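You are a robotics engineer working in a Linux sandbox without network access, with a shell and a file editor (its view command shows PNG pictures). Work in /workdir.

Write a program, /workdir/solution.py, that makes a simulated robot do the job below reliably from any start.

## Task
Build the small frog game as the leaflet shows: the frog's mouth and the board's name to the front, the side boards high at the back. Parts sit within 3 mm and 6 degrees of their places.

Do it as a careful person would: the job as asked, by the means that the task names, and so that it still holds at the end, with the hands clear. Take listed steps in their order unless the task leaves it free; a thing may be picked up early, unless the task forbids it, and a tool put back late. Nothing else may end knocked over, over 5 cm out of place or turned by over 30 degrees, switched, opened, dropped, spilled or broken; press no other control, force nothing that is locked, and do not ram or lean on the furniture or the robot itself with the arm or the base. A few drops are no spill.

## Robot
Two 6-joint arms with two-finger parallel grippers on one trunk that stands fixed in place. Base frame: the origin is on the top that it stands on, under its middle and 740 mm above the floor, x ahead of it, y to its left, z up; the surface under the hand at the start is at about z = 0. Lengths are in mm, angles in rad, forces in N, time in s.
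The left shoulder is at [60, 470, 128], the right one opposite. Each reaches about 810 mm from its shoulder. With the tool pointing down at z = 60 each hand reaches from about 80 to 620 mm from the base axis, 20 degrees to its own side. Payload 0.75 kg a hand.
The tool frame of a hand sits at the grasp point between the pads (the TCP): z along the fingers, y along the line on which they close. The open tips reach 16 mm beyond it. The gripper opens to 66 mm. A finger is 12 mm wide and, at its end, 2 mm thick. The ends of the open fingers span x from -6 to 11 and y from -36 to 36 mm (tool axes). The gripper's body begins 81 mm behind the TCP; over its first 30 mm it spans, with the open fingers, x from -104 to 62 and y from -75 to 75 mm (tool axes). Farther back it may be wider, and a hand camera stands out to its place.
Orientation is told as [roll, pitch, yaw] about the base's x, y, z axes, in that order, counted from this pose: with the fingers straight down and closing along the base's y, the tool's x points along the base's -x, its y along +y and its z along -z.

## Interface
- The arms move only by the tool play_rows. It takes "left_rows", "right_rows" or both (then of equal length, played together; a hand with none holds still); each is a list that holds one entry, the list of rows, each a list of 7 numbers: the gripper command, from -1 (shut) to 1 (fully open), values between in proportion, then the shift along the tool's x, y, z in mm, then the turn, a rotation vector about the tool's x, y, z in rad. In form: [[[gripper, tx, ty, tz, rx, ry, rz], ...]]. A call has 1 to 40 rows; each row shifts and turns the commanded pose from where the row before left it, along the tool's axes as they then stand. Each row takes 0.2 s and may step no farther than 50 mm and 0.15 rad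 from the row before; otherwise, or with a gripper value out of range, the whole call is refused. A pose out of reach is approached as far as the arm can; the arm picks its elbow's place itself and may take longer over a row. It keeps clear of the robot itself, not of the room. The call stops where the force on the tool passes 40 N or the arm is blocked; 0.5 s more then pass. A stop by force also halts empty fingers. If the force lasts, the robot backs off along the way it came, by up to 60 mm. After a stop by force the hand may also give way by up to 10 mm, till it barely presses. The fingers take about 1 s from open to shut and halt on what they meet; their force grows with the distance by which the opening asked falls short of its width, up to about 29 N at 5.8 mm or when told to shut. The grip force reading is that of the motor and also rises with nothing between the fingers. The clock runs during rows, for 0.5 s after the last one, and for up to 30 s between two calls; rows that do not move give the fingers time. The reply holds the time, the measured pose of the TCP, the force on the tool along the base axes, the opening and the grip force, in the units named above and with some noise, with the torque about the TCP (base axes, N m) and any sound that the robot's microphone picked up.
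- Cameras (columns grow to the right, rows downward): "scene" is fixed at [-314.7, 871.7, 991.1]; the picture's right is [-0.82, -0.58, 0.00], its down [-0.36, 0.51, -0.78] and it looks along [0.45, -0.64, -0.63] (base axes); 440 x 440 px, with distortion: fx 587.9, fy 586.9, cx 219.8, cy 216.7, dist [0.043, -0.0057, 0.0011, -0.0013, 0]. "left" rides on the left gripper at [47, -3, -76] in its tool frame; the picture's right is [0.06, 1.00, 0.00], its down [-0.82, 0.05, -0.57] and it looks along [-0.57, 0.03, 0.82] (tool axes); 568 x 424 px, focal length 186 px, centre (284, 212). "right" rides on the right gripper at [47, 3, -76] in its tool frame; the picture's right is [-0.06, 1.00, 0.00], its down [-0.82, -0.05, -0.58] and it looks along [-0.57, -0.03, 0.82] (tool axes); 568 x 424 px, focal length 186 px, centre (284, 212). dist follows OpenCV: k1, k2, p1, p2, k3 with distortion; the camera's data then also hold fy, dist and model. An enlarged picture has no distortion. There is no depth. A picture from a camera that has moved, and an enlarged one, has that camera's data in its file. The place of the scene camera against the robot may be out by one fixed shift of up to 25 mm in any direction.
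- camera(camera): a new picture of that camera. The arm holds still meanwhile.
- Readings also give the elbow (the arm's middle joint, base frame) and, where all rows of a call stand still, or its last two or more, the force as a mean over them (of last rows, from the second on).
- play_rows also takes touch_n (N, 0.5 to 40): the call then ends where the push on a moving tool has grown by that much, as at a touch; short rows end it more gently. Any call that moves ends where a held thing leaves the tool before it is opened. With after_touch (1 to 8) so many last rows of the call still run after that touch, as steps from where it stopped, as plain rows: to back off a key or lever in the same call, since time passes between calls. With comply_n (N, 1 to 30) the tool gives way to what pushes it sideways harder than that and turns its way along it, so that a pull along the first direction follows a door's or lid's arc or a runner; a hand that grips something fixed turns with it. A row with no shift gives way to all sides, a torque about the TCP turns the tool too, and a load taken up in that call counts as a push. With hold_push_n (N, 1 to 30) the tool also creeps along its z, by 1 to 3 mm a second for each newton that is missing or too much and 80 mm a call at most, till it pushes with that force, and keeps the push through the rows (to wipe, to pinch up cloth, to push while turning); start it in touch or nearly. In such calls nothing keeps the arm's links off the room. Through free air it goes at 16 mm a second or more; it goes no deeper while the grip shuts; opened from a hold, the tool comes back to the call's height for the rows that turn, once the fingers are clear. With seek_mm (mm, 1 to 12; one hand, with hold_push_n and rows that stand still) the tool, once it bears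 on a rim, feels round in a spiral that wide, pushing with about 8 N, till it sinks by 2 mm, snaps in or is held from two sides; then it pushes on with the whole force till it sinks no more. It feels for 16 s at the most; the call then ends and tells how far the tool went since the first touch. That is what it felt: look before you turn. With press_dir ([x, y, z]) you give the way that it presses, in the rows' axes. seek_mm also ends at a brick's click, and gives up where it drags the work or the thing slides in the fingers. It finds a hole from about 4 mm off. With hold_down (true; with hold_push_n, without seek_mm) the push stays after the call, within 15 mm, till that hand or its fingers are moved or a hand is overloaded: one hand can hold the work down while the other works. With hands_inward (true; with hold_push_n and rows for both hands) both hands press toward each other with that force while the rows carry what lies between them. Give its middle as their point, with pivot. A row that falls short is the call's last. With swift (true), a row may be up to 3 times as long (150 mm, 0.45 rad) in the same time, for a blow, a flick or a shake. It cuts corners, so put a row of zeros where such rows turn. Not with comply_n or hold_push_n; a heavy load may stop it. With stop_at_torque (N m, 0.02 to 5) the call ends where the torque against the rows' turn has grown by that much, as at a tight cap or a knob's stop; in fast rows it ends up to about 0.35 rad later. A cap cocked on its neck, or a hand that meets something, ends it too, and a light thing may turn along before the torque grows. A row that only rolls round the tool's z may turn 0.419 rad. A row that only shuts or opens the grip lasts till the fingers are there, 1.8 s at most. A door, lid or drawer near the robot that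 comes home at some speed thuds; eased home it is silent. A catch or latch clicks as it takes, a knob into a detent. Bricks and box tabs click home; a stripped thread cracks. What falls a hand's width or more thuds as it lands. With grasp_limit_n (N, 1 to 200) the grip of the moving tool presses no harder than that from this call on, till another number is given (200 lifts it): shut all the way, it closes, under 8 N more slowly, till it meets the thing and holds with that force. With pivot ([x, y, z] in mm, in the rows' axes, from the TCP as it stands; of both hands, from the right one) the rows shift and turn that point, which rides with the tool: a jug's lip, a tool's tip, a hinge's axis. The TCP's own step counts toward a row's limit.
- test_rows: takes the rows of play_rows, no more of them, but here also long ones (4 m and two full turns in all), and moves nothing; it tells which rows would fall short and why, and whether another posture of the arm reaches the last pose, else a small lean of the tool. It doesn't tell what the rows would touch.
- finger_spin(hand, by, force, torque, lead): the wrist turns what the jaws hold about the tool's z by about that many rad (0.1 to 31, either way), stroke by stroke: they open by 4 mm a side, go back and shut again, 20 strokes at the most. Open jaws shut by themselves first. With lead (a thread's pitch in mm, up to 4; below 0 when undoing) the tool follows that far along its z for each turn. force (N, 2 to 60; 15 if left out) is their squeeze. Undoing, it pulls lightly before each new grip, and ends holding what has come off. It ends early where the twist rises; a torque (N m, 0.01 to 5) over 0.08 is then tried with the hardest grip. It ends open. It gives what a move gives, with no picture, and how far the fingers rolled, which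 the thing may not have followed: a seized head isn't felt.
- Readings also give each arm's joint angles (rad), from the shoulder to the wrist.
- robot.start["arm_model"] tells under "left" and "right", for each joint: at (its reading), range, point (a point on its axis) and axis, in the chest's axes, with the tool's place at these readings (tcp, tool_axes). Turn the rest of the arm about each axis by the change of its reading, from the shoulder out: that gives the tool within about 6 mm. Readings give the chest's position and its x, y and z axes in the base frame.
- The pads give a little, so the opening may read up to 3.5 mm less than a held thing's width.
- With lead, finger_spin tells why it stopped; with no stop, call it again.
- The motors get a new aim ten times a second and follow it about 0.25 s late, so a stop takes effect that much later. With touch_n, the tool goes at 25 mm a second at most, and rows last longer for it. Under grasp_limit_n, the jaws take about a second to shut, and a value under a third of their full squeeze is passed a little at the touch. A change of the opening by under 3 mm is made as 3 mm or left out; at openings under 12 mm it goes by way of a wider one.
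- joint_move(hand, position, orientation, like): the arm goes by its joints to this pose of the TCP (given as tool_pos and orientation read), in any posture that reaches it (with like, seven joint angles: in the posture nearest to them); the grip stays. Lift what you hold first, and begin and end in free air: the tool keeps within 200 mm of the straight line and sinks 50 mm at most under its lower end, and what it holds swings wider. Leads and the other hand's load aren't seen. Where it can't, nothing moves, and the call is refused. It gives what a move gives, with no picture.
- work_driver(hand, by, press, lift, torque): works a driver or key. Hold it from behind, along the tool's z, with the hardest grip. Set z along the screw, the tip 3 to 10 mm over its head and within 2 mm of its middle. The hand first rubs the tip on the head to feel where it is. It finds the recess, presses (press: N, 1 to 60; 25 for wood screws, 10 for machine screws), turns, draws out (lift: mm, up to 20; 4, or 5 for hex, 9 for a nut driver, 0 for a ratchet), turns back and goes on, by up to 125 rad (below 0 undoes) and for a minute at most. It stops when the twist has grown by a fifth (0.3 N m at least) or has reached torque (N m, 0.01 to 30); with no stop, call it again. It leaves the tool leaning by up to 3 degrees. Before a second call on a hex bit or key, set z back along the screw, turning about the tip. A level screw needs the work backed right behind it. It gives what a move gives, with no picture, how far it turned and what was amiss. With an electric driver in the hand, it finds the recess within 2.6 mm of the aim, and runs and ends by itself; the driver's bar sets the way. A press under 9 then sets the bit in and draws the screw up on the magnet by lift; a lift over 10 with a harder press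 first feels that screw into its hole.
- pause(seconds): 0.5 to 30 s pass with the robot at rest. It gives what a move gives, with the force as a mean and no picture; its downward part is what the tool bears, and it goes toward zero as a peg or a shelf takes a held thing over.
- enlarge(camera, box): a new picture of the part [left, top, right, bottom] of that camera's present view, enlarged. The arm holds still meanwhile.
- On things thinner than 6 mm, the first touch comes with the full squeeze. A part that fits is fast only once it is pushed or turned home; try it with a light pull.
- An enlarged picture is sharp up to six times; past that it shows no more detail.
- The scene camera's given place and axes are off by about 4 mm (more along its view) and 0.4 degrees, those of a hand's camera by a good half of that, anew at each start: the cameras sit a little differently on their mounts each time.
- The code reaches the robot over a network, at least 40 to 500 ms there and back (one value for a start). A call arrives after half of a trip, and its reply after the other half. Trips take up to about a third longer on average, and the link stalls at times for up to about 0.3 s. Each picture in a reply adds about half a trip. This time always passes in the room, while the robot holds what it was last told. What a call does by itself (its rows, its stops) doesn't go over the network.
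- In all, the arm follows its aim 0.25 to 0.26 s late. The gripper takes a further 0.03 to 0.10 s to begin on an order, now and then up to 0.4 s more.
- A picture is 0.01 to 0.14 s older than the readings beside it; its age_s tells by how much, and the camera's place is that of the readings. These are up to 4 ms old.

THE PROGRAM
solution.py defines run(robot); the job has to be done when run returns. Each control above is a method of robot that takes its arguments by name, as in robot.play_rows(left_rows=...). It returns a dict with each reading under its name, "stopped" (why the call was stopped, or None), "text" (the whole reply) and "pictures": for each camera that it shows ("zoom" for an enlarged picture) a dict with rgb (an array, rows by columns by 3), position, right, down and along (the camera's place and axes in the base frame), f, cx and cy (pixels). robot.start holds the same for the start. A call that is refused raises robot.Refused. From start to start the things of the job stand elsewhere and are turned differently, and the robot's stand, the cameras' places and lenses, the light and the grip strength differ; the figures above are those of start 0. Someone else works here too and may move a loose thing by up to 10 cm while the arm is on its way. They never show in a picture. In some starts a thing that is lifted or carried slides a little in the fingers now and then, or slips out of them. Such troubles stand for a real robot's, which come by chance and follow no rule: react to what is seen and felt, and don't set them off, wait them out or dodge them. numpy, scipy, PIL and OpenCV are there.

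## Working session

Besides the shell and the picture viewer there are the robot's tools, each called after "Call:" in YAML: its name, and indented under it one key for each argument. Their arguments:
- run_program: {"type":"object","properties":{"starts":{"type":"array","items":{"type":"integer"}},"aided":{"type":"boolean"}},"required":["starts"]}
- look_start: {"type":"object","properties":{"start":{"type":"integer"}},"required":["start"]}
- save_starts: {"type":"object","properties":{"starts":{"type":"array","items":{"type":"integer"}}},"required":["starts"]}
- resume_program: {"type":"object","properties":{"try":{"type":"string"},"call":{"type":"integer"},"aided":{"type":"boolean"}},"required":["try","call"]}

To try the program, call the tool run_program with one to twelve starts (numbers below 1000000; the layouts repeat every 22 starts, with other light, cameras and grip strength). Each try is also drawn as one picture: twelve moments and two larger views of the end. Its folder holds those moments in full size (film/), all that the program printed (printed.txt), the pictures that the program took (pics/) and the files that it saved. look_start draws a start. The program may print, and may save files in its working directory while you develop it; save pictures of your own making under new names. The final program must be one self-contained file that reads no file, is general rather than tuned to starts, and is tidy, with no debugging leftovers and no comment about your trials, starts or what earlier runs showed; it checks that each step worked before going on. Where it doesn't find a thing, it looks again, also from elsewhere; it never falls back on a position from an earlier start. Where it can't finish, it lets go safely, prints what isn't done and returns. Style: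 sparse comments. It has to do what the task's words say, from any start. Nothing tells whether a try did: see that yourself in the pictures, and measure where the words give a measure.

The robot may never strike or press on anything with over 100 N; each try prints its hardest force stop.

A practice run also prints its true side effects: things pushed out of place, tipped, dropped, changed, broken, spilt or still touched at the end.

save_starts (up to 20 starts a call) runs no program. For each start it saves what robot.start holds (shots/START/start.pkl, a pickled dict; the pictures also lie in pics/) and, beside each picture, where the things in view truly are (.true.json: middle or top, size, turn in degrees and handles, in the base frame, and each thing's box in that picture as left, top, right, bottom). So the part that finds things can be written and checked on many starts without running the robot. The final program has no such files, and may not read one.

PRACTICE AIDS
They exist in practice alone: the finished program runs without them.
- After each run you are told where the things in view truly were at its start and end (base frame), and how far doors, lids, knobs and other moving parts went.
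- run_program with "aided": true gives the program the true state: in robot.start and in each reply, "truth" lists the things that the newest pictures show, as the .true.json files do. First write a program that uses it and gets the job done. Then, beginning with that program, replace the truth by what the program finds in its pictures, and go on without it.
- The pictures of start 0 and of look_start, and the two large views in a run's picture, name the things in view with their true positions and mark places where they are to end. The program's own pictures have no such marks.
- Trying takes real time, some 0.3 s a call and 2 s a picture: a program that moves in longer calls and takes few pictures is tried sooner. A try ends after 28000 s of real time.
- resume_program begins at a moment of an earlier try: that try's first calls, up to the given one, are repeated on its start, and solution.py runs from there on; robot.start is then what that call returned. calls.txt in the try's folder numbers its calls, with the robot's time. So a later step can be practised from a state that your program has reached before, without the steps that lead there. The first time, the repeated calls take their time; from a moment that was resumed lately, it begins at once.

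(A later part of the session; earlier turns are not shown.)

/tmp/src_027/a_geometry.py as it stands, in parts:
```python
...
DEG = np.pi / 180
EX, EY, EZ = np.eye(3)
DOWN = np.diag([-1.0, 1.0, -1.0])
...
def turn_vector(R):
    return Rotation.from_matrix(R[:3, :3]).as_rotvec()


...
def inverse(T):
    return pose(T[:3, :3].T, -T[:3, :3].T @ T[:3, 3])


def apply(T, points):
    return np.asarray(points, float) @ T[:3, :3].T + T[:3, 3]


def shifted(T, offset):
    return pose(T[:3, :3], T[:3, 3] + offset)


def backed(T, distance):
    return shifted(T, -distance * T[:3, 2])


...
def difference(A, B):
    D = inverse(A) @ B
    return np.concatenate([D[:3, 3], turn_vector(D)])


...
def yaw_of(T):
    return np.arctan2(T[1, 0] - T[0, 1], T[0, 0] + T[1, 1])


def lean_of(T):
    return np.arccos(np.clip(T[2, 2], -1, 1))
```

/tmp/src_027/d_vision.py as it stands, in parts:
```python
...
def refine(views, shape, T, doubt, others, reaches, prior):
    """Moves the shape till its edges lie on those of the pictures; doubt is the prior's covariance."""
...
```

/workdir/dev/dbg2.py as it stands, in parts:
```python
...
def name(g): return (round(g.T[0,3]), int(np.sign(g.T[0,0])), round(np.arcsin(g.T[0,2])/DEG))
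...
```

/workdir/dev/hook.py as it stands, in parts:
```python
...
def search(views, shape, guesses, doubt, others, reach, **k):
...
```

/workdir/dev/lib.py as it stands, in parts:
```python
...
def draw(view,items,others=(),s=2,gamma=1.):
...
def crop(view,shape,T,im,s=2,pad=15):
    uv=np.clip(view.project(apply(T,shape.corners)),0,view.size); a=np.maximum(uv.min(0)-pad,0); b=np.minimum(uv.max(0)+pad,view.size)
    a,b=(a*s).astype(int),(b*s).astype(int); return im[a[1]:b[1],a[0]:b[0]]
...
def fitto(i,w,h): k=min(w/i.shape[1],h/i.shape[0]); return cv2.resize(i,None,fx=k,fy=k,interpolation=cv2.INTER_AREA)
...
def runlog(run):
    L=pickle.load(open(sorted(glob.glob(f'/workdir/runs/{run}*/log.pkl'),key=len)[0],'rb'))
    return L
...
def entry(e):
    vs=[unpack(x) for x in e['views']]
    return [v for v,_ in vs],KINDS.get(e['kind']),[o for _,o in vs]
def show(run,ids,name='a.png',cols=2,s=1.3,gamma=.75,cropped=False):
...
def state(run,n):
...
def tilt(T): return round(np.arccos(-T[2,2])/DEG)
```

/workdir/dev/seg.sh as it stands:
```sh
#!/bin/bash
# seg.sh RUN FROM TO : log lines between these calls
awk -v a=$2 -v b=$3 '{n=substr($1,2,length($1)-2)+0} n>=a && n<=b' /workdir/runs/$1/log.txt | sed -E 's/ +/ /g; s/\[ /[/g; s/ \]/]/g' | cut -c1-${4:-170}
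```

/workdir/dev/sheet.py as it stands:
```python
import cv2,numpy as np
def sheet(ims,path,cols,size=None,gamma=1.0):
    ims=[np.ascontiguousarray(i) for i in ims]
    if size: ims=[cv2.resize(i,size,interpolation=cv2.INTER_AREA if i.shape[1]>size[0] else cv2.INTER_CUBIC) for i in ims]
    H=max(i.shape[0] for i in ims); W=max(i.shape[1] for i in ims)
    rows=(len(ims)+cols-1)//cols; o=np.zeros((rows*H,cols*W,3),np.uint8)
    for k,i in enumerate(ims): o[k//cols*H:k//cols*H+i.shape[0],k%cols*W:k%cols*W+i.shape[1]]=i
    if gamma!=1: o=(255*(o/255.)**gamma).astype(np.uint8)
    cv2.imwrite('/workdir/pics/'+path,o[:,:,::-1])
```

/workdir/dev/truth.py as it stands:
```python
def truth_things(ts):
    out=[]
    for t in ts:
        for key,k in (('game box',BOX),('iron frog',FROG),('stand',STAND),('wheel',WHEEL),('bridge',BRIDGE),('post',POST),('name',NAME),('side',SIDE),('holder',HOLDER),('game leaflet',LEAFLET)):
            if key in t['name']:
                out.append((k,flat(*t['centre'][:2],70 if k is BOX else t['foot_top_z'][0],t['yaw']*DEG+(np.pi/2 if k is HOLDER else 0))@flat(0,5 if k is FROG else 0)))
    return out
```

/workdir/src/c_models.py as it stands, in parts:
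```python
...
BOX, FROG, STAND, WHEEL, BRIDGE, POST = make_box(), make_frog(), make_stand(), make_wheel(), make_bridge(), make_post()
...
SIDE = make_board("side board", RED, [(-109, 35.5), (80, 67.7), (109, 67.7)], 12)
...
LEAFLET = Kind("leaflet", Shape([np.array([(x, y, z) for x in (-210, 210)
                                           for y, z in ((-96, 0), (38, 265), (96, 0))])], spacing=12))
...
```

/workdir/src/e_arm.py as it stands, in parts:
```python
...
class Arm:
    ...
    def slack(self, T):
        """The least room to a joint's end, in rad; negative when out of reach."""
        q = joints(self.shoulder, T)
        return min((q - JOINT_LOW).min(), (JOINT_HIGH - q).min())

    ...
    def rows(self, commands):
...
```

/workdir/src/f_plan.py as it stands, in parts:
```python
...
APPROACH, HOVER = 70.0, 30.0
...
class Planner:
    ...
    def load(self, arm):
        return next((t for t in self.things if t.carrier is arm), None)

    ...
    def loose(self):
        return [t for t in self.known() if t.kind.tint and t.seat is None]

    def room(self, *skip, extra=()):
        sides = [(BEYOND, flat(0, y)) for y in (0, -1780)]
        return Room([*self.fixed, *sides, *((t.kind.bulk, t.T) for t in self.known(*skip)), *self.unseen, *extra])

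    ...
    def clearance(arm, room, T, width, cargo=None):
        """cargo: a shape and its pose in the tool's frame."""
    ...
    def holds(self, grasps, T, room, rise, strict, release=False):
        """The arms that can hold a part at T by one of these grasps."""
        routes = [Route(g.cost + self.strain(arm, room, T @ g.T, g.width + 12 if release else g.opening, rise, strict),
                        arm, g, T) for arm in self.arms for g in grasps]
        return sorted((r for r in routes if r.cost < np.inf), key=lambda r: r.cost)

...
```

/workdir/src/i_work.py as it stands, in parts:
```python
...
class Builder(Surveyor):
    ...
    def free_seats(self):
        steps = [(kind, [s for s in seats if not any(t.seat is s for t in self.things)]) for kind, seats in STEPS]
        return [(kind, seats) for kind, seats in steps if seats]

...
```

```bash
cd /workdir && grep -E "PLAN|TROUBLE" runs/038_start44/log.txt | cut -c1-140 | tail -n 34 | head -24; dev/seg.sh 038_start44 425 500 170 | grep -v "settle\|sight_box"
```

```text
[407] PLAN side board right from [320.  -58.6 197.8] to [320. -60. 200.] tilt 15 cost 20.1 handover t 862
[420] PLAN side board left from [321.8 -61.1 200.3] to [230.1 217.2  70. ] tilt 29 cost 4.2  t 889
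[426] TROUBLE the side board has shifted in the hand t 900
[429] PLAN side board left from [230.3 217.4 171.9] to [320. -60. 200.] tilt 28 cost 12.8 handover t 904
[443] PLAN side board right from [320.1 -59.  190.8] to [320. -60. 200.] tilt 16 cost 20.1 handover t 939
[457] PLAN side board left from [322.8 -60.6 200.4] to [230.2 217.1  70. ] tilt 28 cost 4.0  t 967
[485] PLAN side board left from [343.8 311.2   5.6] to [320. -60. 200.] tilt 28 cost 16.5 handover t 1010
[506] PLAN side board right from [319.4 -58.7 198.3] to [267.3 -66.7  70. ] tilt 15 cost 0.5  t 1061
[538] TROUBLE the side board won't go in t 1150
[541] PLAN side board right from [270.4 -65.4 154.3] to [267.3 -66.6  70. ] tilt 17 cost 6.7  t 1153
[572] TROUBLE the side board won't go in t 1234
[575] PLAN side board right from [269.2 -65.8 153.5] to [267.2 -66.5  70. ] tilt 12 cost 12.8  t 1237
[605] TROUBLE the side board won't go in t 1317
[608] PLAN side board right from [269.8 -66.2 153.7] to [267.4 -66.5  70. ] tilt 8 cost 18.9  t 1320
[639] TROUBLE the side board won't go in t 1401
[642] PLAN side board right from [270.3 -65.8 153.5] to [267.4 -66.4  70. ] tilt 4 cost 13.1  t 1404
[673] TROUBLE the side board won't go in t 1485
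[676] PLAN side board right from [269.4 -65.8 153.2] to [267.4 -66.5  70. ] tilt 3 cost 13.3  t 1488
[706] TROUBLE the side board won't go in t 1567
[709] PLAN side board right from [270.7 -65.2 152.3] to [267.5 -66.4  70. ] tilt 7 cost 13.7  t 1570
[716] TROUBLE the side board has shifted in the hand t 1581
[719] TROUBLE no way to bring the side board to its seat t 1586
[722] TROUBLE no way to bring the side board to its seat t 1590
[725] TROUBLE no way to bring the side board to its seat t 1593
[426] #123 sight_held side board share 0.96 n 242 moved [0.3 0.6 1.3] [0.7 -0.6 0.1] | vs truth [1.4 2.2 1.8] [0.2 -0.8 0.5]
[426] TROUBLE the side board has shifted in the hand t 900
[429] grip right 41.8 -> 41.9
[429] PLAN side board left from [230.3 217.4 171.9] to [320. -60. 200.] tilt 28 cost 12.8 handover t 904
[430] travel right [290.1 -470.1 270.] off [0.9 3.8 -3.8] [-0.5 -1.2 -0.9]
[431] travel left [319.9 9.6 249.1] off [-1.6 0.1 4.] [-0.2 -0.7 -0.1]
[432] travel right [191.5 -145.4 335.2] off [4.9 -6.6 6.4] [0.7 0.8 -0.4]
[434] #124 sight_held side board share 0.98 n 244 moved [0.8 -0.3 -2.6] [-1.3 -0. 0.2] | vs truth [3. -5. 1.3] [-1.1 -0.7 1.2]
[435] travel right [318.4 -98.8 286.8] off [0.1 -0.3 2.4] [-0.2 -1.2 -0.5]
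[439] grip right 0 -> 4.8
[441] grip left 30 -> 29.8
[443] travel left [290.1 469.9 270.] off [5.2 -2. -3.3] [0. -0.7 -0.1]
[443] PLAN side board right from [320.1 -59. 190.8] to [320. -60. 200.] tilt 16 cost 20.1 handover t 939
[444] travel right [320. -80.3 228.1] off [-0. -1.1 0.6] [-0.2 -0.1 0.1]
[445] travel left [191.5 25.5 341.7] off [4.4 1.1 8.1] [-1.3 0.6 1.1]
[447] #125 sight_held side board share 0.81 n 221 moved [-0.7 -2.6 1.3] [-1.3 -0.3 0.1] | vs truth [2.5 -5.6 1.7] [-1.5 -0.1 1.]
[448] travel left [318.7 41.2 315.] off [-1.9 -4.9 1.3] [1. -0.6 -0.5]
[453] grip left 0 -> 4.8
[455] grip right 30 -> 29.8
[457] travel right [290.1 -470.1 270.] off [1. 0.2 -3.7] [0. -1. 0.1]
[457] PLAN side board left from [322.8 -60.6 200.4] to [230.2 217.1 70.] tilt 28 cost 4.0 t 967
[458] travel left [298.9 226. 221.6] off [2.9 -1. -0.2] [0.5 -0.3 0.3]
[459] travel right [314.9 54.8 256.3] off [-10.1 1.5 4.3] [0.3 -0.8 0.5]
[463] #128 sight_held side board share 0.96 n 244 moved [0.6 0.5 0.1] [0.7 -0.4 0.1] | vs truth [1. 1.4 2.6] [0.2 -0.9 0.6]
[467] #130 sight_held side board share 0.95 n 242 moved [0.2 0.1 0.3] [0.1 0.1 0.1] | vs truth [1. 1.7 1.4] [0.1 -0.1 0.5]
[471] circle 63 at [0.5 -0.3 65.9] [0.1 -0. -0.2] F [2.2 -2. 0.8] w 4.8
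[472] circle 63 at [-0.6 -0.9 60.6] [-0.2 0.1 0.] F [3.7 -2. -0.7] w 4.8
[473] lower 51 at [0.3 -0.7 51.1] [-0. -0. -0.1] F [0.6 0.3 1.1] w 4.8
[475] #131 sight_held side board share 0.98 n 214 moved [-0.3 0.1 -0.7] [0.1 -0. 0.] | vs truth [0.7 2.3 0.4] [0.1 -0. 1.3]
[476] lower 39 at [-0.2 -0.2 38.5] [0.1 0.2 -0.2] F [-1.2 0. 0.1] w 4.8
[477] lower 27 at [0.1 -0.2 26.7] [0.1 0.2 0.] F [0.3 -0.5 0.9] w 4.8
[478] lower 15 at [0.8 -0.1 14.9] [0.2 0.1 -0.1] F [-0.4 0. -0.3] w 4.8
[479] lower 3 at [-0.1 -0.6 2.7] [-0.1 -0.1 0.2] F [0.3 -0.6 1.3] w 4.8
[480] lower -4 at [-0.6 -0.3 0.5] [-0.2 0. -0.] F [1.9 1.1 11.6] w 4.8
[482] grip left 18 -> 17.9
[485] #133 inspect side board share 0.98 n 112 moved [-0.4 0. -0.9] [-0.4 0.1 -0.2] | vs truth [1.1 1.8 -0.9] [-0.4 0.1 1.2]
[485] inspected side board off -0.0 turned 0.0 [([229.0, 215.0, 104.0], 6.0, 0)]
[485] PLAN side board left from [343.8 311.2 5.6] to [320. -60. 200.] tilt 28 cost 16.5 handover t 1010
[486] travel right [290.1 -470.1 270.] off [-0.9 2.4 -6.7] [-0.7 -0.9 0.2]
[487] travel left [438.6 347.7 109.2] off [-0.1 1.2 -1.7] [-0.2 0.2 -0.2]
[488] #134 sight_standing side board share 0.90 n 73 moved [-0.9 -1.4 0.7] [0. -0.1 -0.3] | vs truth [0.4 2.5 0.3] [-0.5 -0.3 0.2]
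[492] grip left 0 -> 4.8
[494] travel left [320. 8.8 240.2] off [-1.6 0.1 -0.3] [-0.3 -0.6 0.2]
[495] travel right [191.2 -143.5 339.1] off [3.5 -5.5 4.1] [0.7 0.6 -0.5]
[497] #135 sight_held side board share 0.96 n 227 moved [-1. -0.4 1.9] [-0.9 0.8 0.2] | vs truth [2. -4.8 0.7] [-0.7 0.2 0.9]
[498] travel right [318.5 -97.2 295.8] off [-0. 1.6 1.7] [-0.6 -1.2 0.]
```

```bash
cd /workdir && dev/seg.sh 038_start44 506 572 170 | grep -v "travel"| cut -c1-150
```

```text
[506] PLAN side board right from [319.4 -58.7 198.3] to [267.3 -66.7 70.] tilt 15 cost 0.5 t 1061
[510] #136 sight_box box share 0.93 n 170 moved [-0.1 -0.6 1.2] [-0.2 0.2 -0.1] | vs truth [-2. 1.5 1.2] [-0.2 0.2 0.3]
[511] #137 sight_box box share 0.94 n 240 moved [0.3 0.3 -0.2] [0.1 -0.1 -0.] | vs truth [-1.7 2.3 -0.2] [0.1 -0.1 0.4]
[513] #138 sight_held side board share 0.84 n 228 moved [-2.9 -1.8 2.3] [-1.2 -0. 0.1] | vs truth [4.6 0.6 -0.6] [-1.1 0.1 0.7]
[514] settle 1.5/2.0
[515] #139 sight_box box share 0.95 n 226 moved [-0.3 -0.1 -0.] [0.2 -0. -0.] | vs truth [-2.2 2. -0.] [0.2 -0. 0.4]
[517] #140 sight_held side board share 0.84 n 226 moved [-0. -0.4 -0.6] [-0.4 -0.1 0.] | vs truth [4.1 1. -0.8] [-0.2 -0. 0.4]
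[521] settle 1.6/1.0
[522] circle 63 at [2. 0.1 66.5] [0.2 -0.2 -0.1] F [-2. -3.3 -0.7] w 4.8
[523] circle 63 at [2.6 -0.4 61.6] [0.1 -0.3 -0.1] F [-1.2 -3.7 -0.4] w 4.8
[524] lower 51 at [0.8 -0.6 50.9] [0.2 -0. -0.1] F [0.2 0.3 1.] w 4.8
[526] #141 sight_held side board share 0.86 n 197 moved [2.3 1.2 -0.] [-0.3 -0.4 -0.1] | vs truth [4.4 0.8 -0.1] [-0.1 -0.4 0.2]
[527] lower 39 at [0.1 -0.5 38.5] [-0. 0.1 -0.1] F [-0.2 -0.7 1.8] w 4.8
[528] lower 27 at [0.5 -0.1 28.] [0.4 -0.2 -0.] F [-1. -0.4 2.9] w 4.8
[529] lower 15 at [0.7 1.2 19.8] [0.9 -0.4 -0.2] F [-2.6 -1.7 9.2] w 4.8
[530] circle 15 at [0.7 0.1 17.1] [0.3 -0.4 -0.1] F [-4.3 -5.9 2.3] w 4.8
[531] lower 3 at [1.1 1.5 10.7] [0.7 -0.6 -0.2] F [-2.8 -2.8 11.] w 4.8
[532] circle 3 at [1.2 1.3 9.9] [1.2 -0.7 -0.2] F [-5.9 -6.6 9.8] w 4.8
[533] circle 3 at [1. 0.2 9.1] [0.8 -0.6 -0.2] F [-2.8 -5.3 6.8] w 4.8
[534] circle 3 at [1.4 0.4 8.7] [1.3 -0.9 -0.2] F [-2.7 -3.6 8.5] w 4.8
[535] circle 3 at [1.3 -0.2 8.4] [1.1 -1. -0.3] F [-0.2 -4.1 6.3] w 4.8
[536] circle 3 at [1.3 -0.2 8.] [0.9 -0.8 -0.3] F [-0.9 -4.8 7.5] w 4.8
[537] circle 3 at [1. -0.4 7.6] [1.1 -1.1 -0.3] F [1. -4. 6.2] w 4.8
[537] BLOCKED
[538] TROUBLE the side board won't go in t 1150
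[540] grip left 41.8 -> 41.9
[541] PLAN side board right from [270.4 -65.4 154.3] to [267.3 -66.6 70.] tilt 17 cost 6.7 t 1153
[545] #142 sight_box box share 0.92 n 218 moved [-0.1 -0.6 1.9] [-0.4 0.6 -0.2] | vs truth [-2.1 1.5 1.9] [-0.4 0.6 0.2]
[546] #143 sight_box box share 0.95 n 238 moved [0.1 0.2 -0.2] [0.1 -0.1 -0.] | vs truth [-1.9 2.3 -0.2] [0.1 -0.1 0.3]
[548] #144 sight_held side board share 0.83 n 229 moved [1.4 0.3 3.2] [0.4 -4.9 -0.1] | vs truth [7.3 1.1 9.4] [0.4 -5.1 0.2]
[549] settle 0.7/2.0
[550] #145 sight_box box share 0.97 n 208 moved [-0.1 -0.1 -0.1] [0.2 -0.1 0.] | vs truth [-2.1 2.1 -0.1] [0.2 -0.1 0.4]
[552] #146 sight_held side board share 0.88 n 227 moved [0.3 -0.3 -0.6] [-0.4 -0. 0.1] | vs truth [5.1 1.4 -0.2] [-0.3 -0.4 0.6]
[555] settle 0.5/1.0
[556] circle 63 at [0.9 0.4 67.6] [0.4 0. -0.1] F [-1.2 -4.3 -0.7] w 4.8
[557] circle 63 at [0.8 0.6 61.2] [0.1 -0.3 0.1] F [-0.8 -3.5 -0.8] w 4.8
[558] lower 51 at [1.4 -0.4 51.5] [-0.1 -0. -0.1] F [0. -0.5 1.1] w 4.8
[560] #147 sight_held side board share 0.85 n 201 moved [2.5 1.2 -0.1] [-0.1 -0.3 0.1] | vs truth [5.2 1.2 -0.6] [-0.2 -0.3 0.3]
[561] lower 39 at [0.4 -0.2 39.5] [-0. -0. -0.1] F [0.4 -0.2 1.1] w 4.8
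[562] lower 27 at [1. -0.2 28.4] [0. 0. -0.1] F [-0.3 -0.9 3.5] w 4.8
[563] lower 15 at [1.1 0.6 21.] [0.5 -0.2 -0.3] F [-1.8 -1.6 8.8] w 4.8
[564] circle 15 at [1.5 1. 18.6] [0.4 -0.4 -0.3] F [-2. -2.2 2.] w 4.8
[565] lower 3 at [1.9 1.6 11.] [0.8 -0.6 -0.6] F [-0.2 -1.2 11.9] w 4.8
[566] circle 3 at [1.9 1.6 9.4] [1.2 -0.8 -0.4] F [-1. -3.1 5.8] w 4.8
[567] circle 3 at [1.9 0.8 8.7] [1.1 -1. -0.3] F [-0.1 -4.3 7.1] w 4.8
[568] circle 3 at [1.9 0.7 8.3] [1.3 -1.1 -0.3] F [-0.6 -2.9 6.1] w 4.8
[569] circle 3 at [1.9 0.2 8.4] [1.6 -1.4 -0.5] F [1.5 -1.3 7.3] w 4.8
[570] circle 3 at [1.7 -0.2 8.] [1.5 -1.2 -0.7] F [1.2 -2.4 7.5] w 4.8
[571] circle 3 at [1.7 -0.5 7.7] [1.1 -1.4 -0.7] F [1.6 0.3 4.9] w 4.8
[571] BLOCKED
[572] TROUBLE the side board won't go in t 1234
```

```bash
cd /workdir && grep -E "PLAN side|TROUBLE" runs/038_start39/log.txt | cut -c1-130; grep -E "PLAN side|TROUBLE" runs/038_start59/log.txt | cut -c1-130
```

```text
[413] PLAN side board left from [347.7 264.5   6.3] to [471.5  48.2  70. ] tilt 28 cost 7.1  t 916
[443] TROUBLE the side board won't go in t 990
[446] PLAN side board left from [475.7  44.2 165.5] to [471.2  48.2  70. ] tilt 33 cost 7.6  t 993
[468] TROUBLE the side board won't go in t 1046
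[471] PLAN side board left from [473.8  41.8 170.8] to [320.  60. 200.] tilt 26 cost 18.7 handover t 1049
[486] PLAN side board right from [316.6  61.3 203.4] to [320.  60. 200.] tilt 27 cost 15.0 handover t 1087
[499] PLAN side board left from [318.6  59.1 195.1] to [471.1  48.3  70. ] tilt 15 cost 1.9  t 1113
[517] TROUBLE the side board won't go in t 1144
[520] PLAN side board left from [473.3  45.8 168.3] to [471.2  48.3  70. ] tilt 16 cost 10.0  t 1148
[541] TROUBLE the side board won't go in t 1195
[544] PLAN side board left from [473.3  45.1 169.8] to [320.  60. 200.] tilt 10 cost 20.5 handover t 1199
[559] PLAN side board right from [316.9  60.3 202.5] to [320.   0. 240.] tilt 27 cost 16.1 handover t 1238
[572] PLAN side board left from [319.7  -1.5 235.4] to [471.2  48.3  70. ] tilt 28 cost 2.3  t 1264
[578] TROUBLE the side board has shifted in the hand t 1274
[581] PLAN side board left from [469.7  46.4 177.7] to [260.  60. 200.] tilt 28 cost 15.3 handover t 1279
[595] PLAN side board right from [261.2  62.6 200.1] to [260.  60. 200.] tilt 38 cost 17.6 handover t 1318
[609] PLAN side board left from [259.3  58.9 199.4] to [471.2  48.3  70. ] tilt 6 cost 2.2  t 1357
[630] TROUBLE the side board won't go in t 1397
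[633] PLAN side board left from [472.7  44.7 162.7] to [471.3  48.2  70. ] tilt 29 cost 13.2  t 1400
[653] TROUBLE the side board won't go in t 1442
[656] PLAN side board left from [472.8  45.  163.1] to [471.2  48.1  70. ] tilt 24 cost 25.7  t 1445
[676] TROUBLE the side board won't go in t 1488
[679] PLAN side board left from [470.   44.1 168.7] to [471.2  48.2  70. ] tilt 18 cost 27.6  t 1491
[711] PLAN side board left from [348.1 311.9   6.3] to [187.9   9.3  70. ] tilt 0 cost 1.9  t 1556
[329] PLAN side board left from [258.7 228.8   5.2] to [320.   0. 200.] tilt 15 cost 16.9 handover t 725
[351] PLAN side board right from [319.4  -0.7 196.9] to [ 334.2 -177.6   70. ] tilt 28 cost 1.6  t 782
[381] TROUBLE the side board won't go in t 872
[384] PLAN side board right from [ 335.5 -175.4  150.8] to [ 334.3 -177.5   70. ] tilt 28 cost 7.2  t 876
[414] PLAN side board left from [251.1 181.4   6. ] to [350.5 107.2  70. ] tilt 1 cost 3.0  t 923
```

```bash
cd /workdir && for r in 038_start39 038_start59 036_start*; do :; done; for f in runs/03[68]_start*/log.txt; do grep -B2 -A1 "BLOCKED" $f | grep -E "circle|lower|TROUBLE|sight_held" | sed -E 's/ +/ /g; s/\[ /[/g' | cut -c1-125 | awk -v f=$(basename $(dirname $f)) '/TROUBLE/{print f, $3,$4,$5, "|", last; next} {last=$0}'; done; tail -n 5 runs/038_start44/log.txt | grep END | grep -o "('grooved corner post[^)]*)"
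```

```text
036_start22 the side board | [799] #233 sight_held side board share 0.91 n 222 moved [3.5 2.2 2.5] [-0.2 -7.7 0.2] | vs truth [8.4 0.6 14.5] [-0.2 -7.9 0.
036_start31 the paddle wheel | [172] circle 6 at [-0.6 0.6 13.9] [-0.4 -1.4 0.5] F [-0.6 5.4 9.5] w 25.2
036_start31 the side board | [537] circle 3 at [-0.7 -2.1 15.2] [-1.5 -0.6 -1.2] F [-3.3 -0.9 10.9] w 4.8
036_start33 the post won't | [315] circle 11 at [2.8 -1.1 13.5] [-1.1 0.4 0.6] F [-0.3 3. 4.8] w 25.0
038_start38 the frog won't | [81] circle 4.5 at [-1.8 0.4 10.4] [0.7 -0.3 -0.1] F [-2.7 -6.2 -3.7] w 31.6
038_start39 the side board | [442] #128 sight_held side board share 0.56 n 213 moved [-6.2 0.7 3.9] [0.8 8.4 -0.5] | vs truth [5.3 3.1 16.5] [-13.7 1. 178
038_start39 the side board | [467] #134 sight_held side board share 0.85 n 235 moved [6.5 0.5 2.3] [-0.1 -8.1 0. ] | vs truth [5.7 4.4 16.3] [0.1 -8.9 0.2
038_start39 the side board | [516] #143 sight_held side board share 0.84 n 202 moved [2.7 0.7 4.5] [0. -6.6 -0. ] | vs truth [5.1 3.9 12.9] [0.3 -7.1 0.1]
038_start39 the side board | [540] #149 sight_held side board share 0.88 n 200 moved [2.7 0.9 5. ] [0.1 -7.3 0.2] | vs truth [4.9 4.5 14.1] [0.2 -7.6 -0. 
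038_start39 the side board | [629] #164 sight_held side board share 0.82 n 207 moved [3.5 0.6 5.2] [0. -7.4 0. ] | vs truth [5.5 3.8 14. ] [0.1 -7.7 0.1]
038_start39 the side board | [652] #170 sight_held side board share 0.81 n 207 moved [3.4 0.8 4.5] [-0.1 -6.7 0.1] | vs truth [4.4 4.1 13.1] [0.2 -7.2 -0.
038_start39 the side board | [675] #176 sight_held side board share 0.87 n 210 moved [3.5 0.6 5.3] [-0.1 -7.5 0.2] | vs truth [5.4 3.9 14.8] [-0.3 -7.7 -0
038_start44 the side board | [537] circle 3 at [1. -0.4 7.6] [1.1 -1.1 -0.3] F [1. -4. 6.2] w 4.8
038_start44 the side board | [571] circle 3 at [1.7 -0.5 7.7] [1.1 -1.4 -0.7] F [1.6 0.3 4.9] w 4.8
038_start44 the side board | [604] circle 3 at [1.5 -1. 7.7] [1.4 -1.1 -0.4] F [-0.8 -2. 6.3] w 4.8
038_start44 the side board | [638] circle 3 at [1.5 -0.4 8.6] [1.5 -1.2 -0.5] F [0.4 -1.2 4.7] w 4.8
038_start44 the side board | [672] circle 3 at [1.5 -0. 8.5] [1.3 -1.1 -0.6] F [2. -2.2 4.9] w 4.8
038_start44 the side board | [705] circle 3 at [1.6 -0.1 7.5] [1.1 -1. -0.7] F [1.1 -3.3 7.3] w 4.8
038_start48 the post won't | [398] circle -4 at [1.5 0.1 10.3] [-1.8 0.7 0.2] F [-0.7 1.6 12.1] w 24.8
038_start59 the side board | [380] circle 3 at [-0.7 -0.8 7.6] [1.4 -1.1 -0.4] F [0.4 -2.9 9.4] w 5.1
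('grooved corner post', [380.0, -55.0, 105.0], -173.0, 0)
('grooved corner post', [146.0, -82.0, 105.0], -172.0, 0)
('grooved corner post', [347.0, 230.0, 105.0], -83.0, 0)
('grooved corner post', [113.0, 201.0, 105.0], -175.0, 0)
```

```bash
cd /workdir && dev/seg.sh 038_start39 413 468 150 | grep -v "travel\|settle\|grip"
```

```text
[413] #119 inspect name board share 1.00 n 202 moved [-0.1 2. 0.1] [-0.6 1.5 0.5] | vs truth [-8.8 3.5 0.1] [-0.6 1.6 -0.7]
[413] inspected name board off 0.0 turned 0.0 [([337.0, -88.0, 135.0], -171.0, 5)]
[413] PLAN side board left from [347.7 264.5 6.3] to [471.5 48.2 70.] tilt 28 cost 7.1 t 916
[416] #120 sight_standing side board share 0.98 n 93 moved [-0. -0.5 0.6] [-0. -0. -0.1] | vs truth [3.7 0.1 0.9] [0.6 -0.4 0.5]
[425] #121 sight_box box share 0.91 n 165 moved [-0. -0.2 1.7] [0.2 -0.8 -0.2] | vs truth [-3.7 0.5 1.7] [0.2 -0.8 -0.4]
[426] #122 sight_box box share 0.93 n 243 moved [-0. -0.3 0.6] [0. 0.2 0.2] | vs truth [-3.6 0.4 0.6] [0. 0.2 -0.1]
[428] #123 sight_held side board share 0.87 n 243 moved [-3.5 1.8 -3.4] [1.4 3.7 -0.3] | vs truth [-2.4 5.2 7.9] [1.5 3.8 -0.1]
[430] #124 sight_box box share 0.94 n 213 moved [0.1 0.5 -0.6] [-0.1 -0. 0.1] | vs truth [-3.4 1.1 -0.6] [-0.1 -0. -0.1]
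[432] #125 sight_held side board share 0.87 n 243 moved [-0.3 -0. 0.] [0. 0.1 0.1] | vs truth [-0.3 4. 0.8] [-0.4 0.5 -0.1]
[437] circle 63 at [0.2 0.5 70.2] [0.3 -0.4 0.4] F [0. 0.2 0.8] w 4.9
[438] circle 63 at [0.1 2.2 65.] [0.4 -0.6 0.4] F [0.1 0.7 2.6] w 4.9
[439] lower 51 at [0.7 2.1 57.9] [0.5 -0.8 0.5] F [1.3 0.4 3.5] w 4.9
[440] circle 51 at [-1. 1.7 54.5] [0.2 -0.4 0.7] F [-3.1 2.7 -1.3] w 4.9
[442] #126 sight_held side board share 0.80 n 228 moved [6.2 1.2 2.4] [0.7 -7.8 0.3] | vs truth [5.3 5.1 15.] [0.9 -8.2 -0.2]
[442] #127 sight_held side board share 0.79 n 228 moved [6.2 1.5 12.4] [0.7 -7.8 0.3] | vs truth [5.3 5.1 15.] [0.9 -8.2 -0.2]
[442] #128 sight_held side board share 0.56 n 213 moved [-6.2 0.7 3.9] [0.8 8.4 -0.5] | vs truth [5.3 3.1 16.5] [-13.7 1. 178.4]
[442] BLOCKED
[443] TROUBLE the side board won't go in t 990
[446] PLAN side board left from [475.7 44.2 165.5] to [471.2 48.2 70.] tilt 33 cost 7.6 t 993
[450] #129 sight_box box share 0.90 n 187 moved [-0.1 0.2 0.] [0.2 0. -0.] | vs truth [-3.5 0.9 0.] [0.2 0. -0.2]
[451] #130 sight_box box share 0.93 n 259 moved [-0.1 0.1 0.8] [-0.1 0.2 0.1] | vs truth [-3.5 0.8 0.8] [-0.1 0.2 -0.]
[453] #131 sight_held side board share 0.85 n 244 moved [-0.2 -0.5 0.2] [-0.4 0.1 -0.] | vs truth [0.9 3.9 -0.3] [-0.3 -0.2 -0.1]
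[455] #132 sight_box box share 0.91 n 250 moved [-0.1 -0.3 -0.2] [0. 0.1 0.] | vs truth [-3.5 0.5 -0.2] [0. 0.1 -0.1]
[457] #133 sight_held side board share 0.87 n 242 moved [-0.1 -0.1 0.2] [-0. 0. -0.] | vs truth [0.4 4.5 0.5] [-0.2 0.3 -0.1]
[460] circle 63 at [0.4 0.7 68.1] [0.2 -0.5 0.2] F [1.8 -1.1 3.8] w 4.9
[461] circle 63 at [-0.2 1.1 66.] [0.3 -0.7 0.3] F [1.2 -0.7 2.1] w 4.9
[462] circle 63 at [-0.2 -0.2 66.8] [0.2 -0.4 0.1] F [-3.5 4.3 -1.3] w 4.9
[463] circle 63 at [-1.1 0.5 65.7] [0.2 -0.4 0.1] F [-3. 2.4 -1.] w 4.9
[464] circle 63 at [-0.3 -0. 62.6] [-0. -0.5 0.3] F [-1. 0.2 0.] w 4.9
[465] lower 51 at [1. 0.5 53.9] [0.2 -0.8 0.3] F [1.7 0.1 3.4] w 4.9
[467] #134 sight_held side board share 0.85 n 235 moved [6.5 0.5 2.3] [-0.1 -8.1 0.] | vs truth [5.7 4.4 16.3] [0.1 -8.9 0.2]
[467] BLOCKED
[468] TROUBLE the side board won't go in t 1046
```

```bash
cd /workdir && dev/seg.sh 038_start39 388 413 150 | grep -v "settle\|grip\|sight_box"; for f in runs/03[68]_start*/log.txt; do grep -E "inspected (name|side)" $f | grep -vE "(124|104)\.0\], [-0-9.]+, [01]\)" | sed "s|^|$(basename $(dirname $f)) |" | cut -c1-150; done; python - <<'E'
exec(open('dev/lib.py').read())
show('038_start39',[115,117,119],cols=3,s=1)
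E
```

```text
[388] circle 63 at [0.2 -1.3 59.9] [0.1 0. -0.1] F [0.7 3.8 1.4] w 5.2
[389] lower 51 at [-0.2 -0.3 50.8] [-0.2 -0. 0.] F [0. 0.6 0.2] w 5.2
[391] #115 sight_held name board share 0.93 n 312 moved [1.9 0.5 -0.4] [0.3 -0.1 -0.1] | vs truth [-4. 1.2 0.4] [0.1 -0.1 -0.3]
[392] lower 39 at [-0. -0.3 38.8] [-0.2 -0. -0.1] F [-0.2 0.5 -0.1] w 5.2
[393] lower 27 at [0.4 -0.3 28.7] [-0.2 -0. -0.2] F [-1.5 -0.2 1.8] w 5.2
[394] lower 15 at [1.3 -2.1 20.9] [-0.2 0.1 0.3] F [-2.6 -2. 6.] w 5.2
[395] circle 15 at [2.3 -2.1 16.8] [-0.5 -0.2 0.4] F [0.1 2.1 1.6] w 5.2
[396] lower 3 at [4.6 -3.2 7.8] [-0.7 -0.2 0.4] F [-5.3 -3.1 6.6] w 5.2
[397] circle 3 at [4.4 -2.8 6.8] [-0.5 -0.2 0.5] F [-2.7 0.7 3.5] w 5.2
[398] lower -4 at [4.1 -3.6 6.9] [-0.8 0. 0.6] F [-7.4 -4.2 14.8] w 5.3
[399] circle -4 at [3.2 -4.4 6.6] [-1.3 0.4 0.9] F [-3.7 1.2 7.] w 5.3
[400] circle -4 at [3. -4.1 5.6] [-1.4 0.2 0.9] F [-6.3 0.8 7.9] w 5.2
[401] circle -4 at [2.4 -4. 5.6] [-1.6 0.3 1.3] F [-4.4 1.9 7.9] w 5.2
[402] circle -4 at [2.2 -3.7 4.9] [-1.5 0.1 1.3] F [-4.6 1.9 8.] w 5.2
[403] circle -4 at [1.4 -3.8 3.5] [-1.8 0.2 1.4] F [-6.9 1.4 7.3] w 5.2
[408] #117 inspect name board share 0.84 n 209 moved [-0.1 -0.9 9.7] [-1.6 2.7 -0.6] | vs truth [-8.8 0.6 9.7] [-1.6 2.7 -1.8]
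[409] travel left [290.1 469.9 270.] off [2.9 -3.7 -2.9] [0.8 -0.8 -0.3]
[411] travel right [294.3 -101.8 319.5] off [1.7 1.3 1.2] [0.1 -0.3 -0.1]
[413] #119 inspect name board share 1.00 n 202 moved [-0.1 2. 0.1] [-0.6 1.5 0.5] | vs truth [-8.8 3.5 0.1] [-0.6 1.6 -0.7]
[413] inspected name board off 0.0 turned 0.0 [([337.0, -88.0, 135.0], -171.0, 5)]
[413] PLAN side board left from [347.7 264.5 6.3] to [471.5 48.2 70.] tilt 28 cost 7.1 t 916
038_start39 [413]  inspected name board off 0.0 turned 0.0 [([337.0, -88.0, 135.0], -171.0, 5)]
```

View /workdir/pics/a.png

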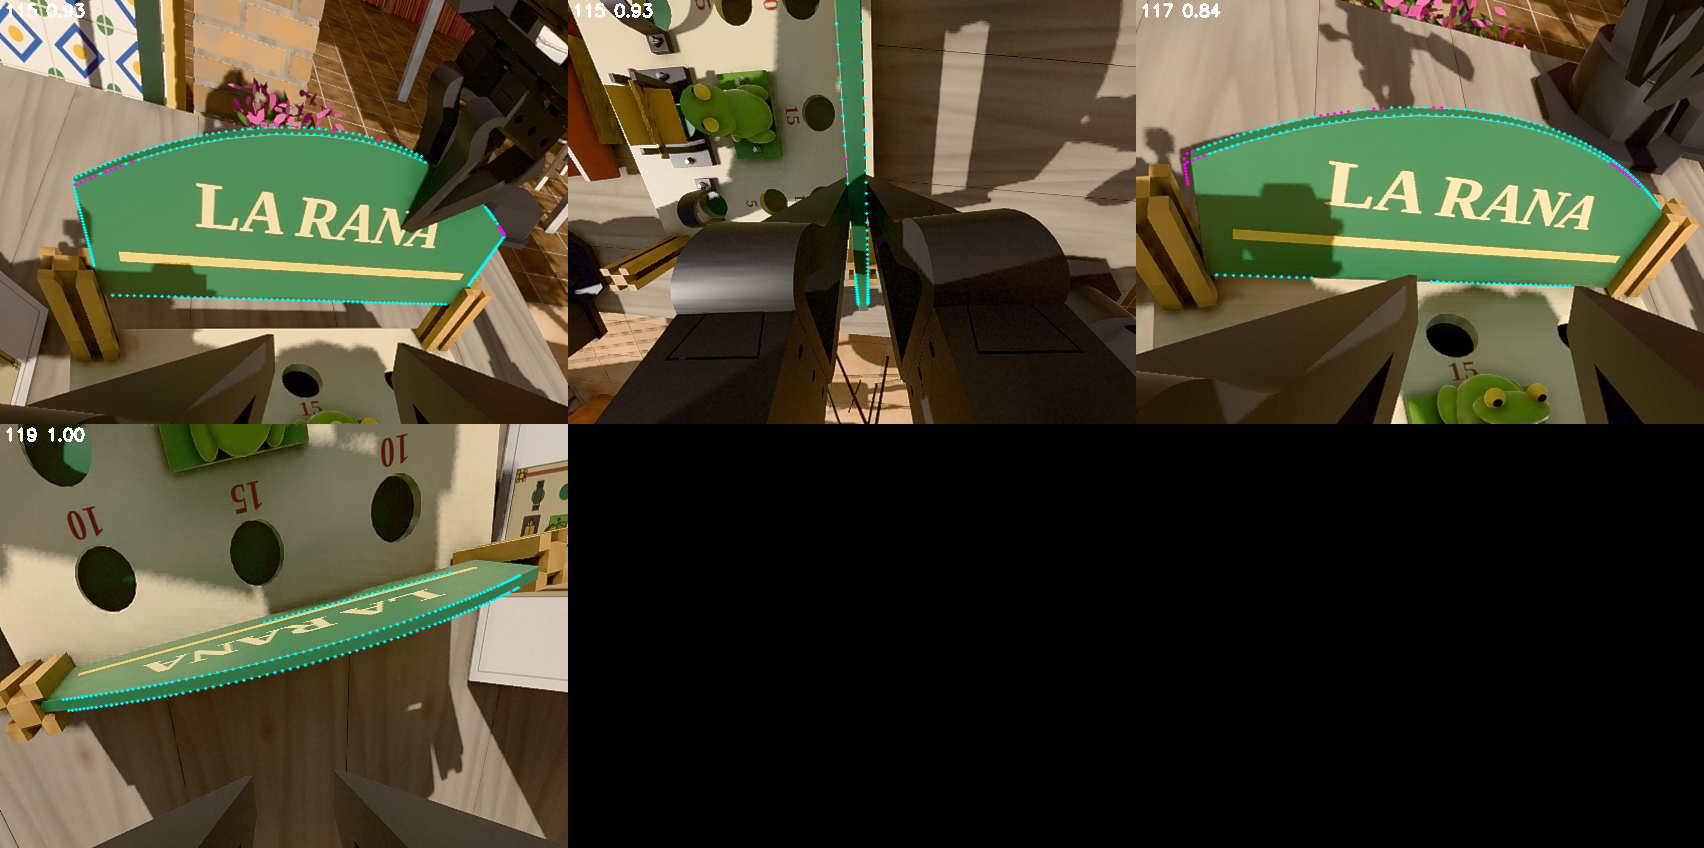

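```bash
cd /workdir && cat > /tmp/t_nw.py <<'E'
import os; os.chdir('/workdir')
exec(open('dev/lib.py').read())
W=state('038_start38',249)
seats=W.free_seats()[0][1]
print('seats',[(W.box.T@s)[:3,3] for s in seats],'leaflet',[ (t.T[:3,3],yaw_of(t.T)/DEG) for t in W.things if t.kind is LEAFLET], len(W.unseen))
for t in W.loose():
    if t.kind is POST:
        hs=W.holds(t.kind.grasps,t.T,W.room(t),30,False)
        print(t.T[:3,3],lean_of(t.T),len(hs),[(h.arm.side,round(h.cost,1),tilt(t.T@h.grasp.T),h.grasp.T[:3,3].round()) for h in hs[:3]])
        arm=W.arms[1]; rows=[]
        for g in t.kind.grasps:
            T=t.T@g.T; poses=[T,shifted(T,30*EZ),backed(T,APPROACH)]
            sl=min(arm.slack(P) for P in poses)
            if sl>-0.1: rows.append((round(min(W.clearance(arm,W.room(t),P,g.opening) for P in poses),1),round(sl,2),tilt(T),g.T[:3,3].round()))
        print('  ',sorted(rows,key=lambda r:-r[0])[:5])
for s in seats:
    g=W.box.T@s; print([ (r.arm.side,round(r.cost,1)) for r in W.holds(POST.grasps,g,W.room(),48,False,True)[:3]])
print('--- 44')
W=state('038_start44',719); part=next(filter(None,map(W.load,W.arms))); arm=part.carrier
print(arm.side, 'grasp',inverse(part.local)[:3,3], turn_vector(inverse(part.local)@DOWN)/DEG, 'width',part.width)
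seat=W.free_seats()[0][1][0]; goal=W.box.T@seat; T=goal@inverse(part.local); room=W.room(part)
print([(round(W.clearance(arm,room,P,18),1),round(arm.slack(P),2)) for P in (T,shifted(T,100*EZ),backed(T,70))])
takers=W.holds([g for g in SIDE.grasps],goal,room,100,False,True); print('takers',len(takers),{r.arm.side for r in takers})
E
python /tmp/t_nw.py
```

```text
seats [array([436.34, -43.82,  70.  ]), array([151.24, -21.18,  70.  ])] leaflet [] 0
[ 546.33 -259.03    0.18] 0.003304395982454233 69 [('right', np.float64(0.2), 0, array([-0., -2., 44.])), ('right', np.float64(0.3), 0, array([ 0.,  2., 44.])), ('right', np.float64(0.3), 0, array([ 2.,  0., 44.]))]
   [(30.0, np.float64(0.47), 0, array([ 2.,  0., 56.])), (30.0, np.float64(0.64), 15, array([ 2.,  0., 57.])), (30.0, np.float64(0.28), 28, array([ 2.,  0., 57.])), (30.0, np.float64(-0.03), 40, array([ 2.,  0., 58.])), (30.0, np.float64(-0.07), 0, array([-2.,  0., 56.]))]
[('right', np.float64(1.0)), ('right', np.float64(1.6)), ('right', np.float64(1.6))]
[('right', np.float64(0.0)), ('right', np.float64(0.0)), ('right', np.float64(0.0))]
--- 44Traceback (most recent call last):
  File "/tmp/t_nw.py", line 20, in <module>
    print(arm.side, 'grasp',inverse(part.local)[:3,3], turn_vector(inverse(part.local)@DOWN)/DEG, 'width',part.width)
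                                                                   ~~~~~~~~~~~~~~~~~~~^~~~~
ValueError: matmul: Input operand 1 has a mismatch in its core dimension 0, with gufunc signature (n?,k),(k,m?)->(n?,m?) (size 3 is different from 4)
```

```bash
cd /workdir && cat > /tmp/t_held.py <<'E'
import os; os.chdir('/workdir')
exec(open('dev/lib.py').read())
rows=[]
for f in sorted(glob.glob('runs/03[68]_*/log.pkl')):
    L=pickle.load(open(f,'rb')); last=None
    for i,e in enumerate(L):
        if e['tag']=='sight_held' and e['kind'] not in ('name board','side board') and e['call']!=last:
            last=e['call']; vs,k,oths=entry(e); g=e['guesses'][0]
            d=difference(g,e['fit'])
            if np.linalg.norm(d[:3])<4 and np.linalg.norm(d[3:])<5*DEG: continue
            best=refine(vs,k.shape,e['fit'],e['doubt'],oths,(2,),e['fit'])
            stay=search(vs,k.shape,[g],e['doubt'],oths,5,keep=3)
            ts=[t for t in e['truth'] if t['name'].endswith(k.name)]
            def err(T):
                c=apply(T,k.shape.middle); t=min(ts,key=lambda t:np.linalg.norm(t['centre']-c)); return f"dz {c[2]-t['centre'][2]:.0f} lean {lean_of(T)/DEG:.0f}/{t['tilt']}"
            ds=difference(g,stay.T)
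            print(f.split('/')[1][2:],i,k.name[:5],f"best {best.share:.2f} m{best.merit:.2f} mv {np.linalg.norm(d[:3]):.0f},{d[4]/DEG:.0f}",err(e['fit']),f"| stay {stay.share:.2f} m{stay.merit:.2f} mv {np.linalg.norm(ds[:3]):.0f},{ds[4]/DEG:.0f}",err(stay.T)) if np.linalg.norm(difference(stay.T,e['fit'])*[1,1,1,40,40,40])>2.5 else None
E
timeout 500 python /tmp/t_held.py
```

```text
6_start22 96 post best 0.83 m4.03 mv 13,-0 dz -0 lean 19/18 | stay 0.53 m2.42 mv 4,0 dz 11 lean 1/18
6_start29 70 bridg best 0.77 m2.83 mv 2,-7 dz 1 lean 6/1 | stay 0.73 m2.69 mv 5,-8 dz 4 lean 8/1
6_start29 72 bridg best 0.71 m2.70 mv 0,5 dz 2 lean 5/7 | stay 0.79 m2.90 mv 0,1 dz 2 lean 1/7
6_start31 61 paddl best 0.82 m3.81 mv 10,19 dz -0 lean 18/18 | stay 0.43 m2.06 mv 7,9 dz 2 lean 8/18
6_start31 72 bridg best 0.96 m3.44 mv 3,6 dz -0 lean 7/6 | stay 0.75 m2.73 mv 0,0 dz -3 lean 0/6
6_start33 94 post best 0.93 m3.93 mv 11,-13 dz 0 lean 13/14 | stay 0.43 m1.92 mv 8,1 dz -2 lean 1/14
6_start34 85 post best 0.40 m1.93 mv 11,29 dz 11 lean 29/24 | stay 0.21 m0.98 mv 8,1 dz 10 lean 1/24
8_start24 40 paddl best 0.91 m3.35 mv 3,-4 dz -2 lean 5/1 | stay 0.97 m3.32 mv 1,1 dz -1 lean 0/1
8_start24 55 bridg best 0.80 m2.97 mv 7,-3 dz -1 lean 3/1 | stay 0.84 m2.92 mv 10,5 dz 1 lean 5/1
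8_start30 85 bridg best 0.69 m2.54 mv 3,-5 dz 2 lean 5/2 | stay 0.79 m2.77 mv 1,-2 dz -0 lean 2/2
8_start39 102 post best 0.89 m4.36 mv 13,1 dz 1 lean 1/1 | stay 0.45 m2.21 mv 6,4 dz 8 lean 4/1
8_start41 50 bridg best 0.71 m2.56 mv 3,5 dz -4 lean 5/1 | stay 0.87 m3.11 mv 0,-0 dz -1 lean 1/1
8_start48 129 post best 0.92 m4.55 mv 9,0 dz -0 lean 5/5 | stay 0.54 m2.70 mv 5,0 dz -5 lean 5/5
```

```bash
cd /workdir && grep -h LEAFLET runs/03[68]_*/log.txt | cut -c1-90 | tr -s ' ' | tr '\n' ';'; echo; sed -i 's/inverse(part.local)@DOWN/inverse(part.local)[:3,:3]@DOWN/' /tmp/t_nw.py; python /tmp/t_nw.py | tail -n 3; python - <<'E'
exec(open('dev/lib.py').read())
ims=[]
for run,i in (('038_start24',55),('038_start24',57),('038_start25',62),('038_start25',64)):
    L=runlog(run); vs,k,oths=entry(L[i])
    im=draw(vs[0],[(k.shape,L[i]['fit'])],oths[0],s=2,gamma=.55); ims.append(fitto(crop(vs[0],k.shape,L[i]['fit'],im,s=2,pad=25),560,420))
sheet(ims,'a.png',2)
E
```

```text
[23] LEAFLET ['[-5.7 5.6 0.7] [-0.1 -0. 1.3]'];[23] LEAFLET ['[ 4. 1.1 -0.5] [-0. 0.1 -1.2]'];[23] LEAFLET ['[-1. -5. 0.7] [-0.1 -0. 0.7]'];[23] LEAFLET ['[4. 4.5 0.4] [-0.1 0. -0.8]'];[23] LEAFLET ['[0.5 0. 2. ] [-0. 0.2 0.4]'];[23] LEAFLET ['[ 0.9 -0.4 0.7] [-0. -0. 0.2]'];[23] LEAFLET ['[-4.7 0.6 1.2] [-0. 0.1 -0.2]'];[23] LEAFLET ['[-5.3 5.3 0.8] [-0.1 0.2 -4. ]'];[23] LEAFLET ['[ 7.6 -8. 1.9] [-0. 0. -0.3]'];[28] LEAFLET ['[7. 3.1 1.6] [-0.1 0.1 -1.1]'];[28] LEAFLET ['[ 0.4 -1.3 1.3] [-0.1 -0. -0.5]'];[28] LEAFLET ['[-1.2 -1.1 2.1] [-0.1 0.1 0.1]'];[25] LEAFLET ['[-5.1 -2.8 -0. ] [-0. 0. -0.7]'];[25] LEAFLET ['[-0.2 5.7 1.6] [-0. 0. 0.1]'];[25] LEAFLET [];[25] LEAFLET ['[-2.7 1.9 1.7] [-0.1 0. -0.4]'];[25] LEAFLET ['[-8.9 3.8 1.5] [-0.1 -0.1 1. ]'];[25] LEAFLET [];[25] LEAFLET ['[-0.2 7.2 1.2] [-0.1 -0. 0.1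]'];[25] LEAFLET ['[0.8 8.1 1.1] [-0.1 -0.1 -0.8]'];[25] LEAFLET ['[-4.3 5.8 1.2] [-0.1 0.1 0.9]'];[25] LEAFLET ['[ 5.4 2.4 -0.1] [ 0. -0.1 -1. ]'];[25] LEAFLET ['[-2.2 -4.5 0.5] [-0. -0. 0.7]'];[25] LEAFLET ['[2.4 1.1 0.9] [-0.1 0. -0.5]'];
right grasp [-14.93   1.56  16.42] [ -19.4     2.79 -178.65] width 6
[(np.float64(-1.7), np.float64(0.67)), (30.0, np.float64(0.46)), (30.0, np.float64(0.54))]
takers 99 {'right'}
```

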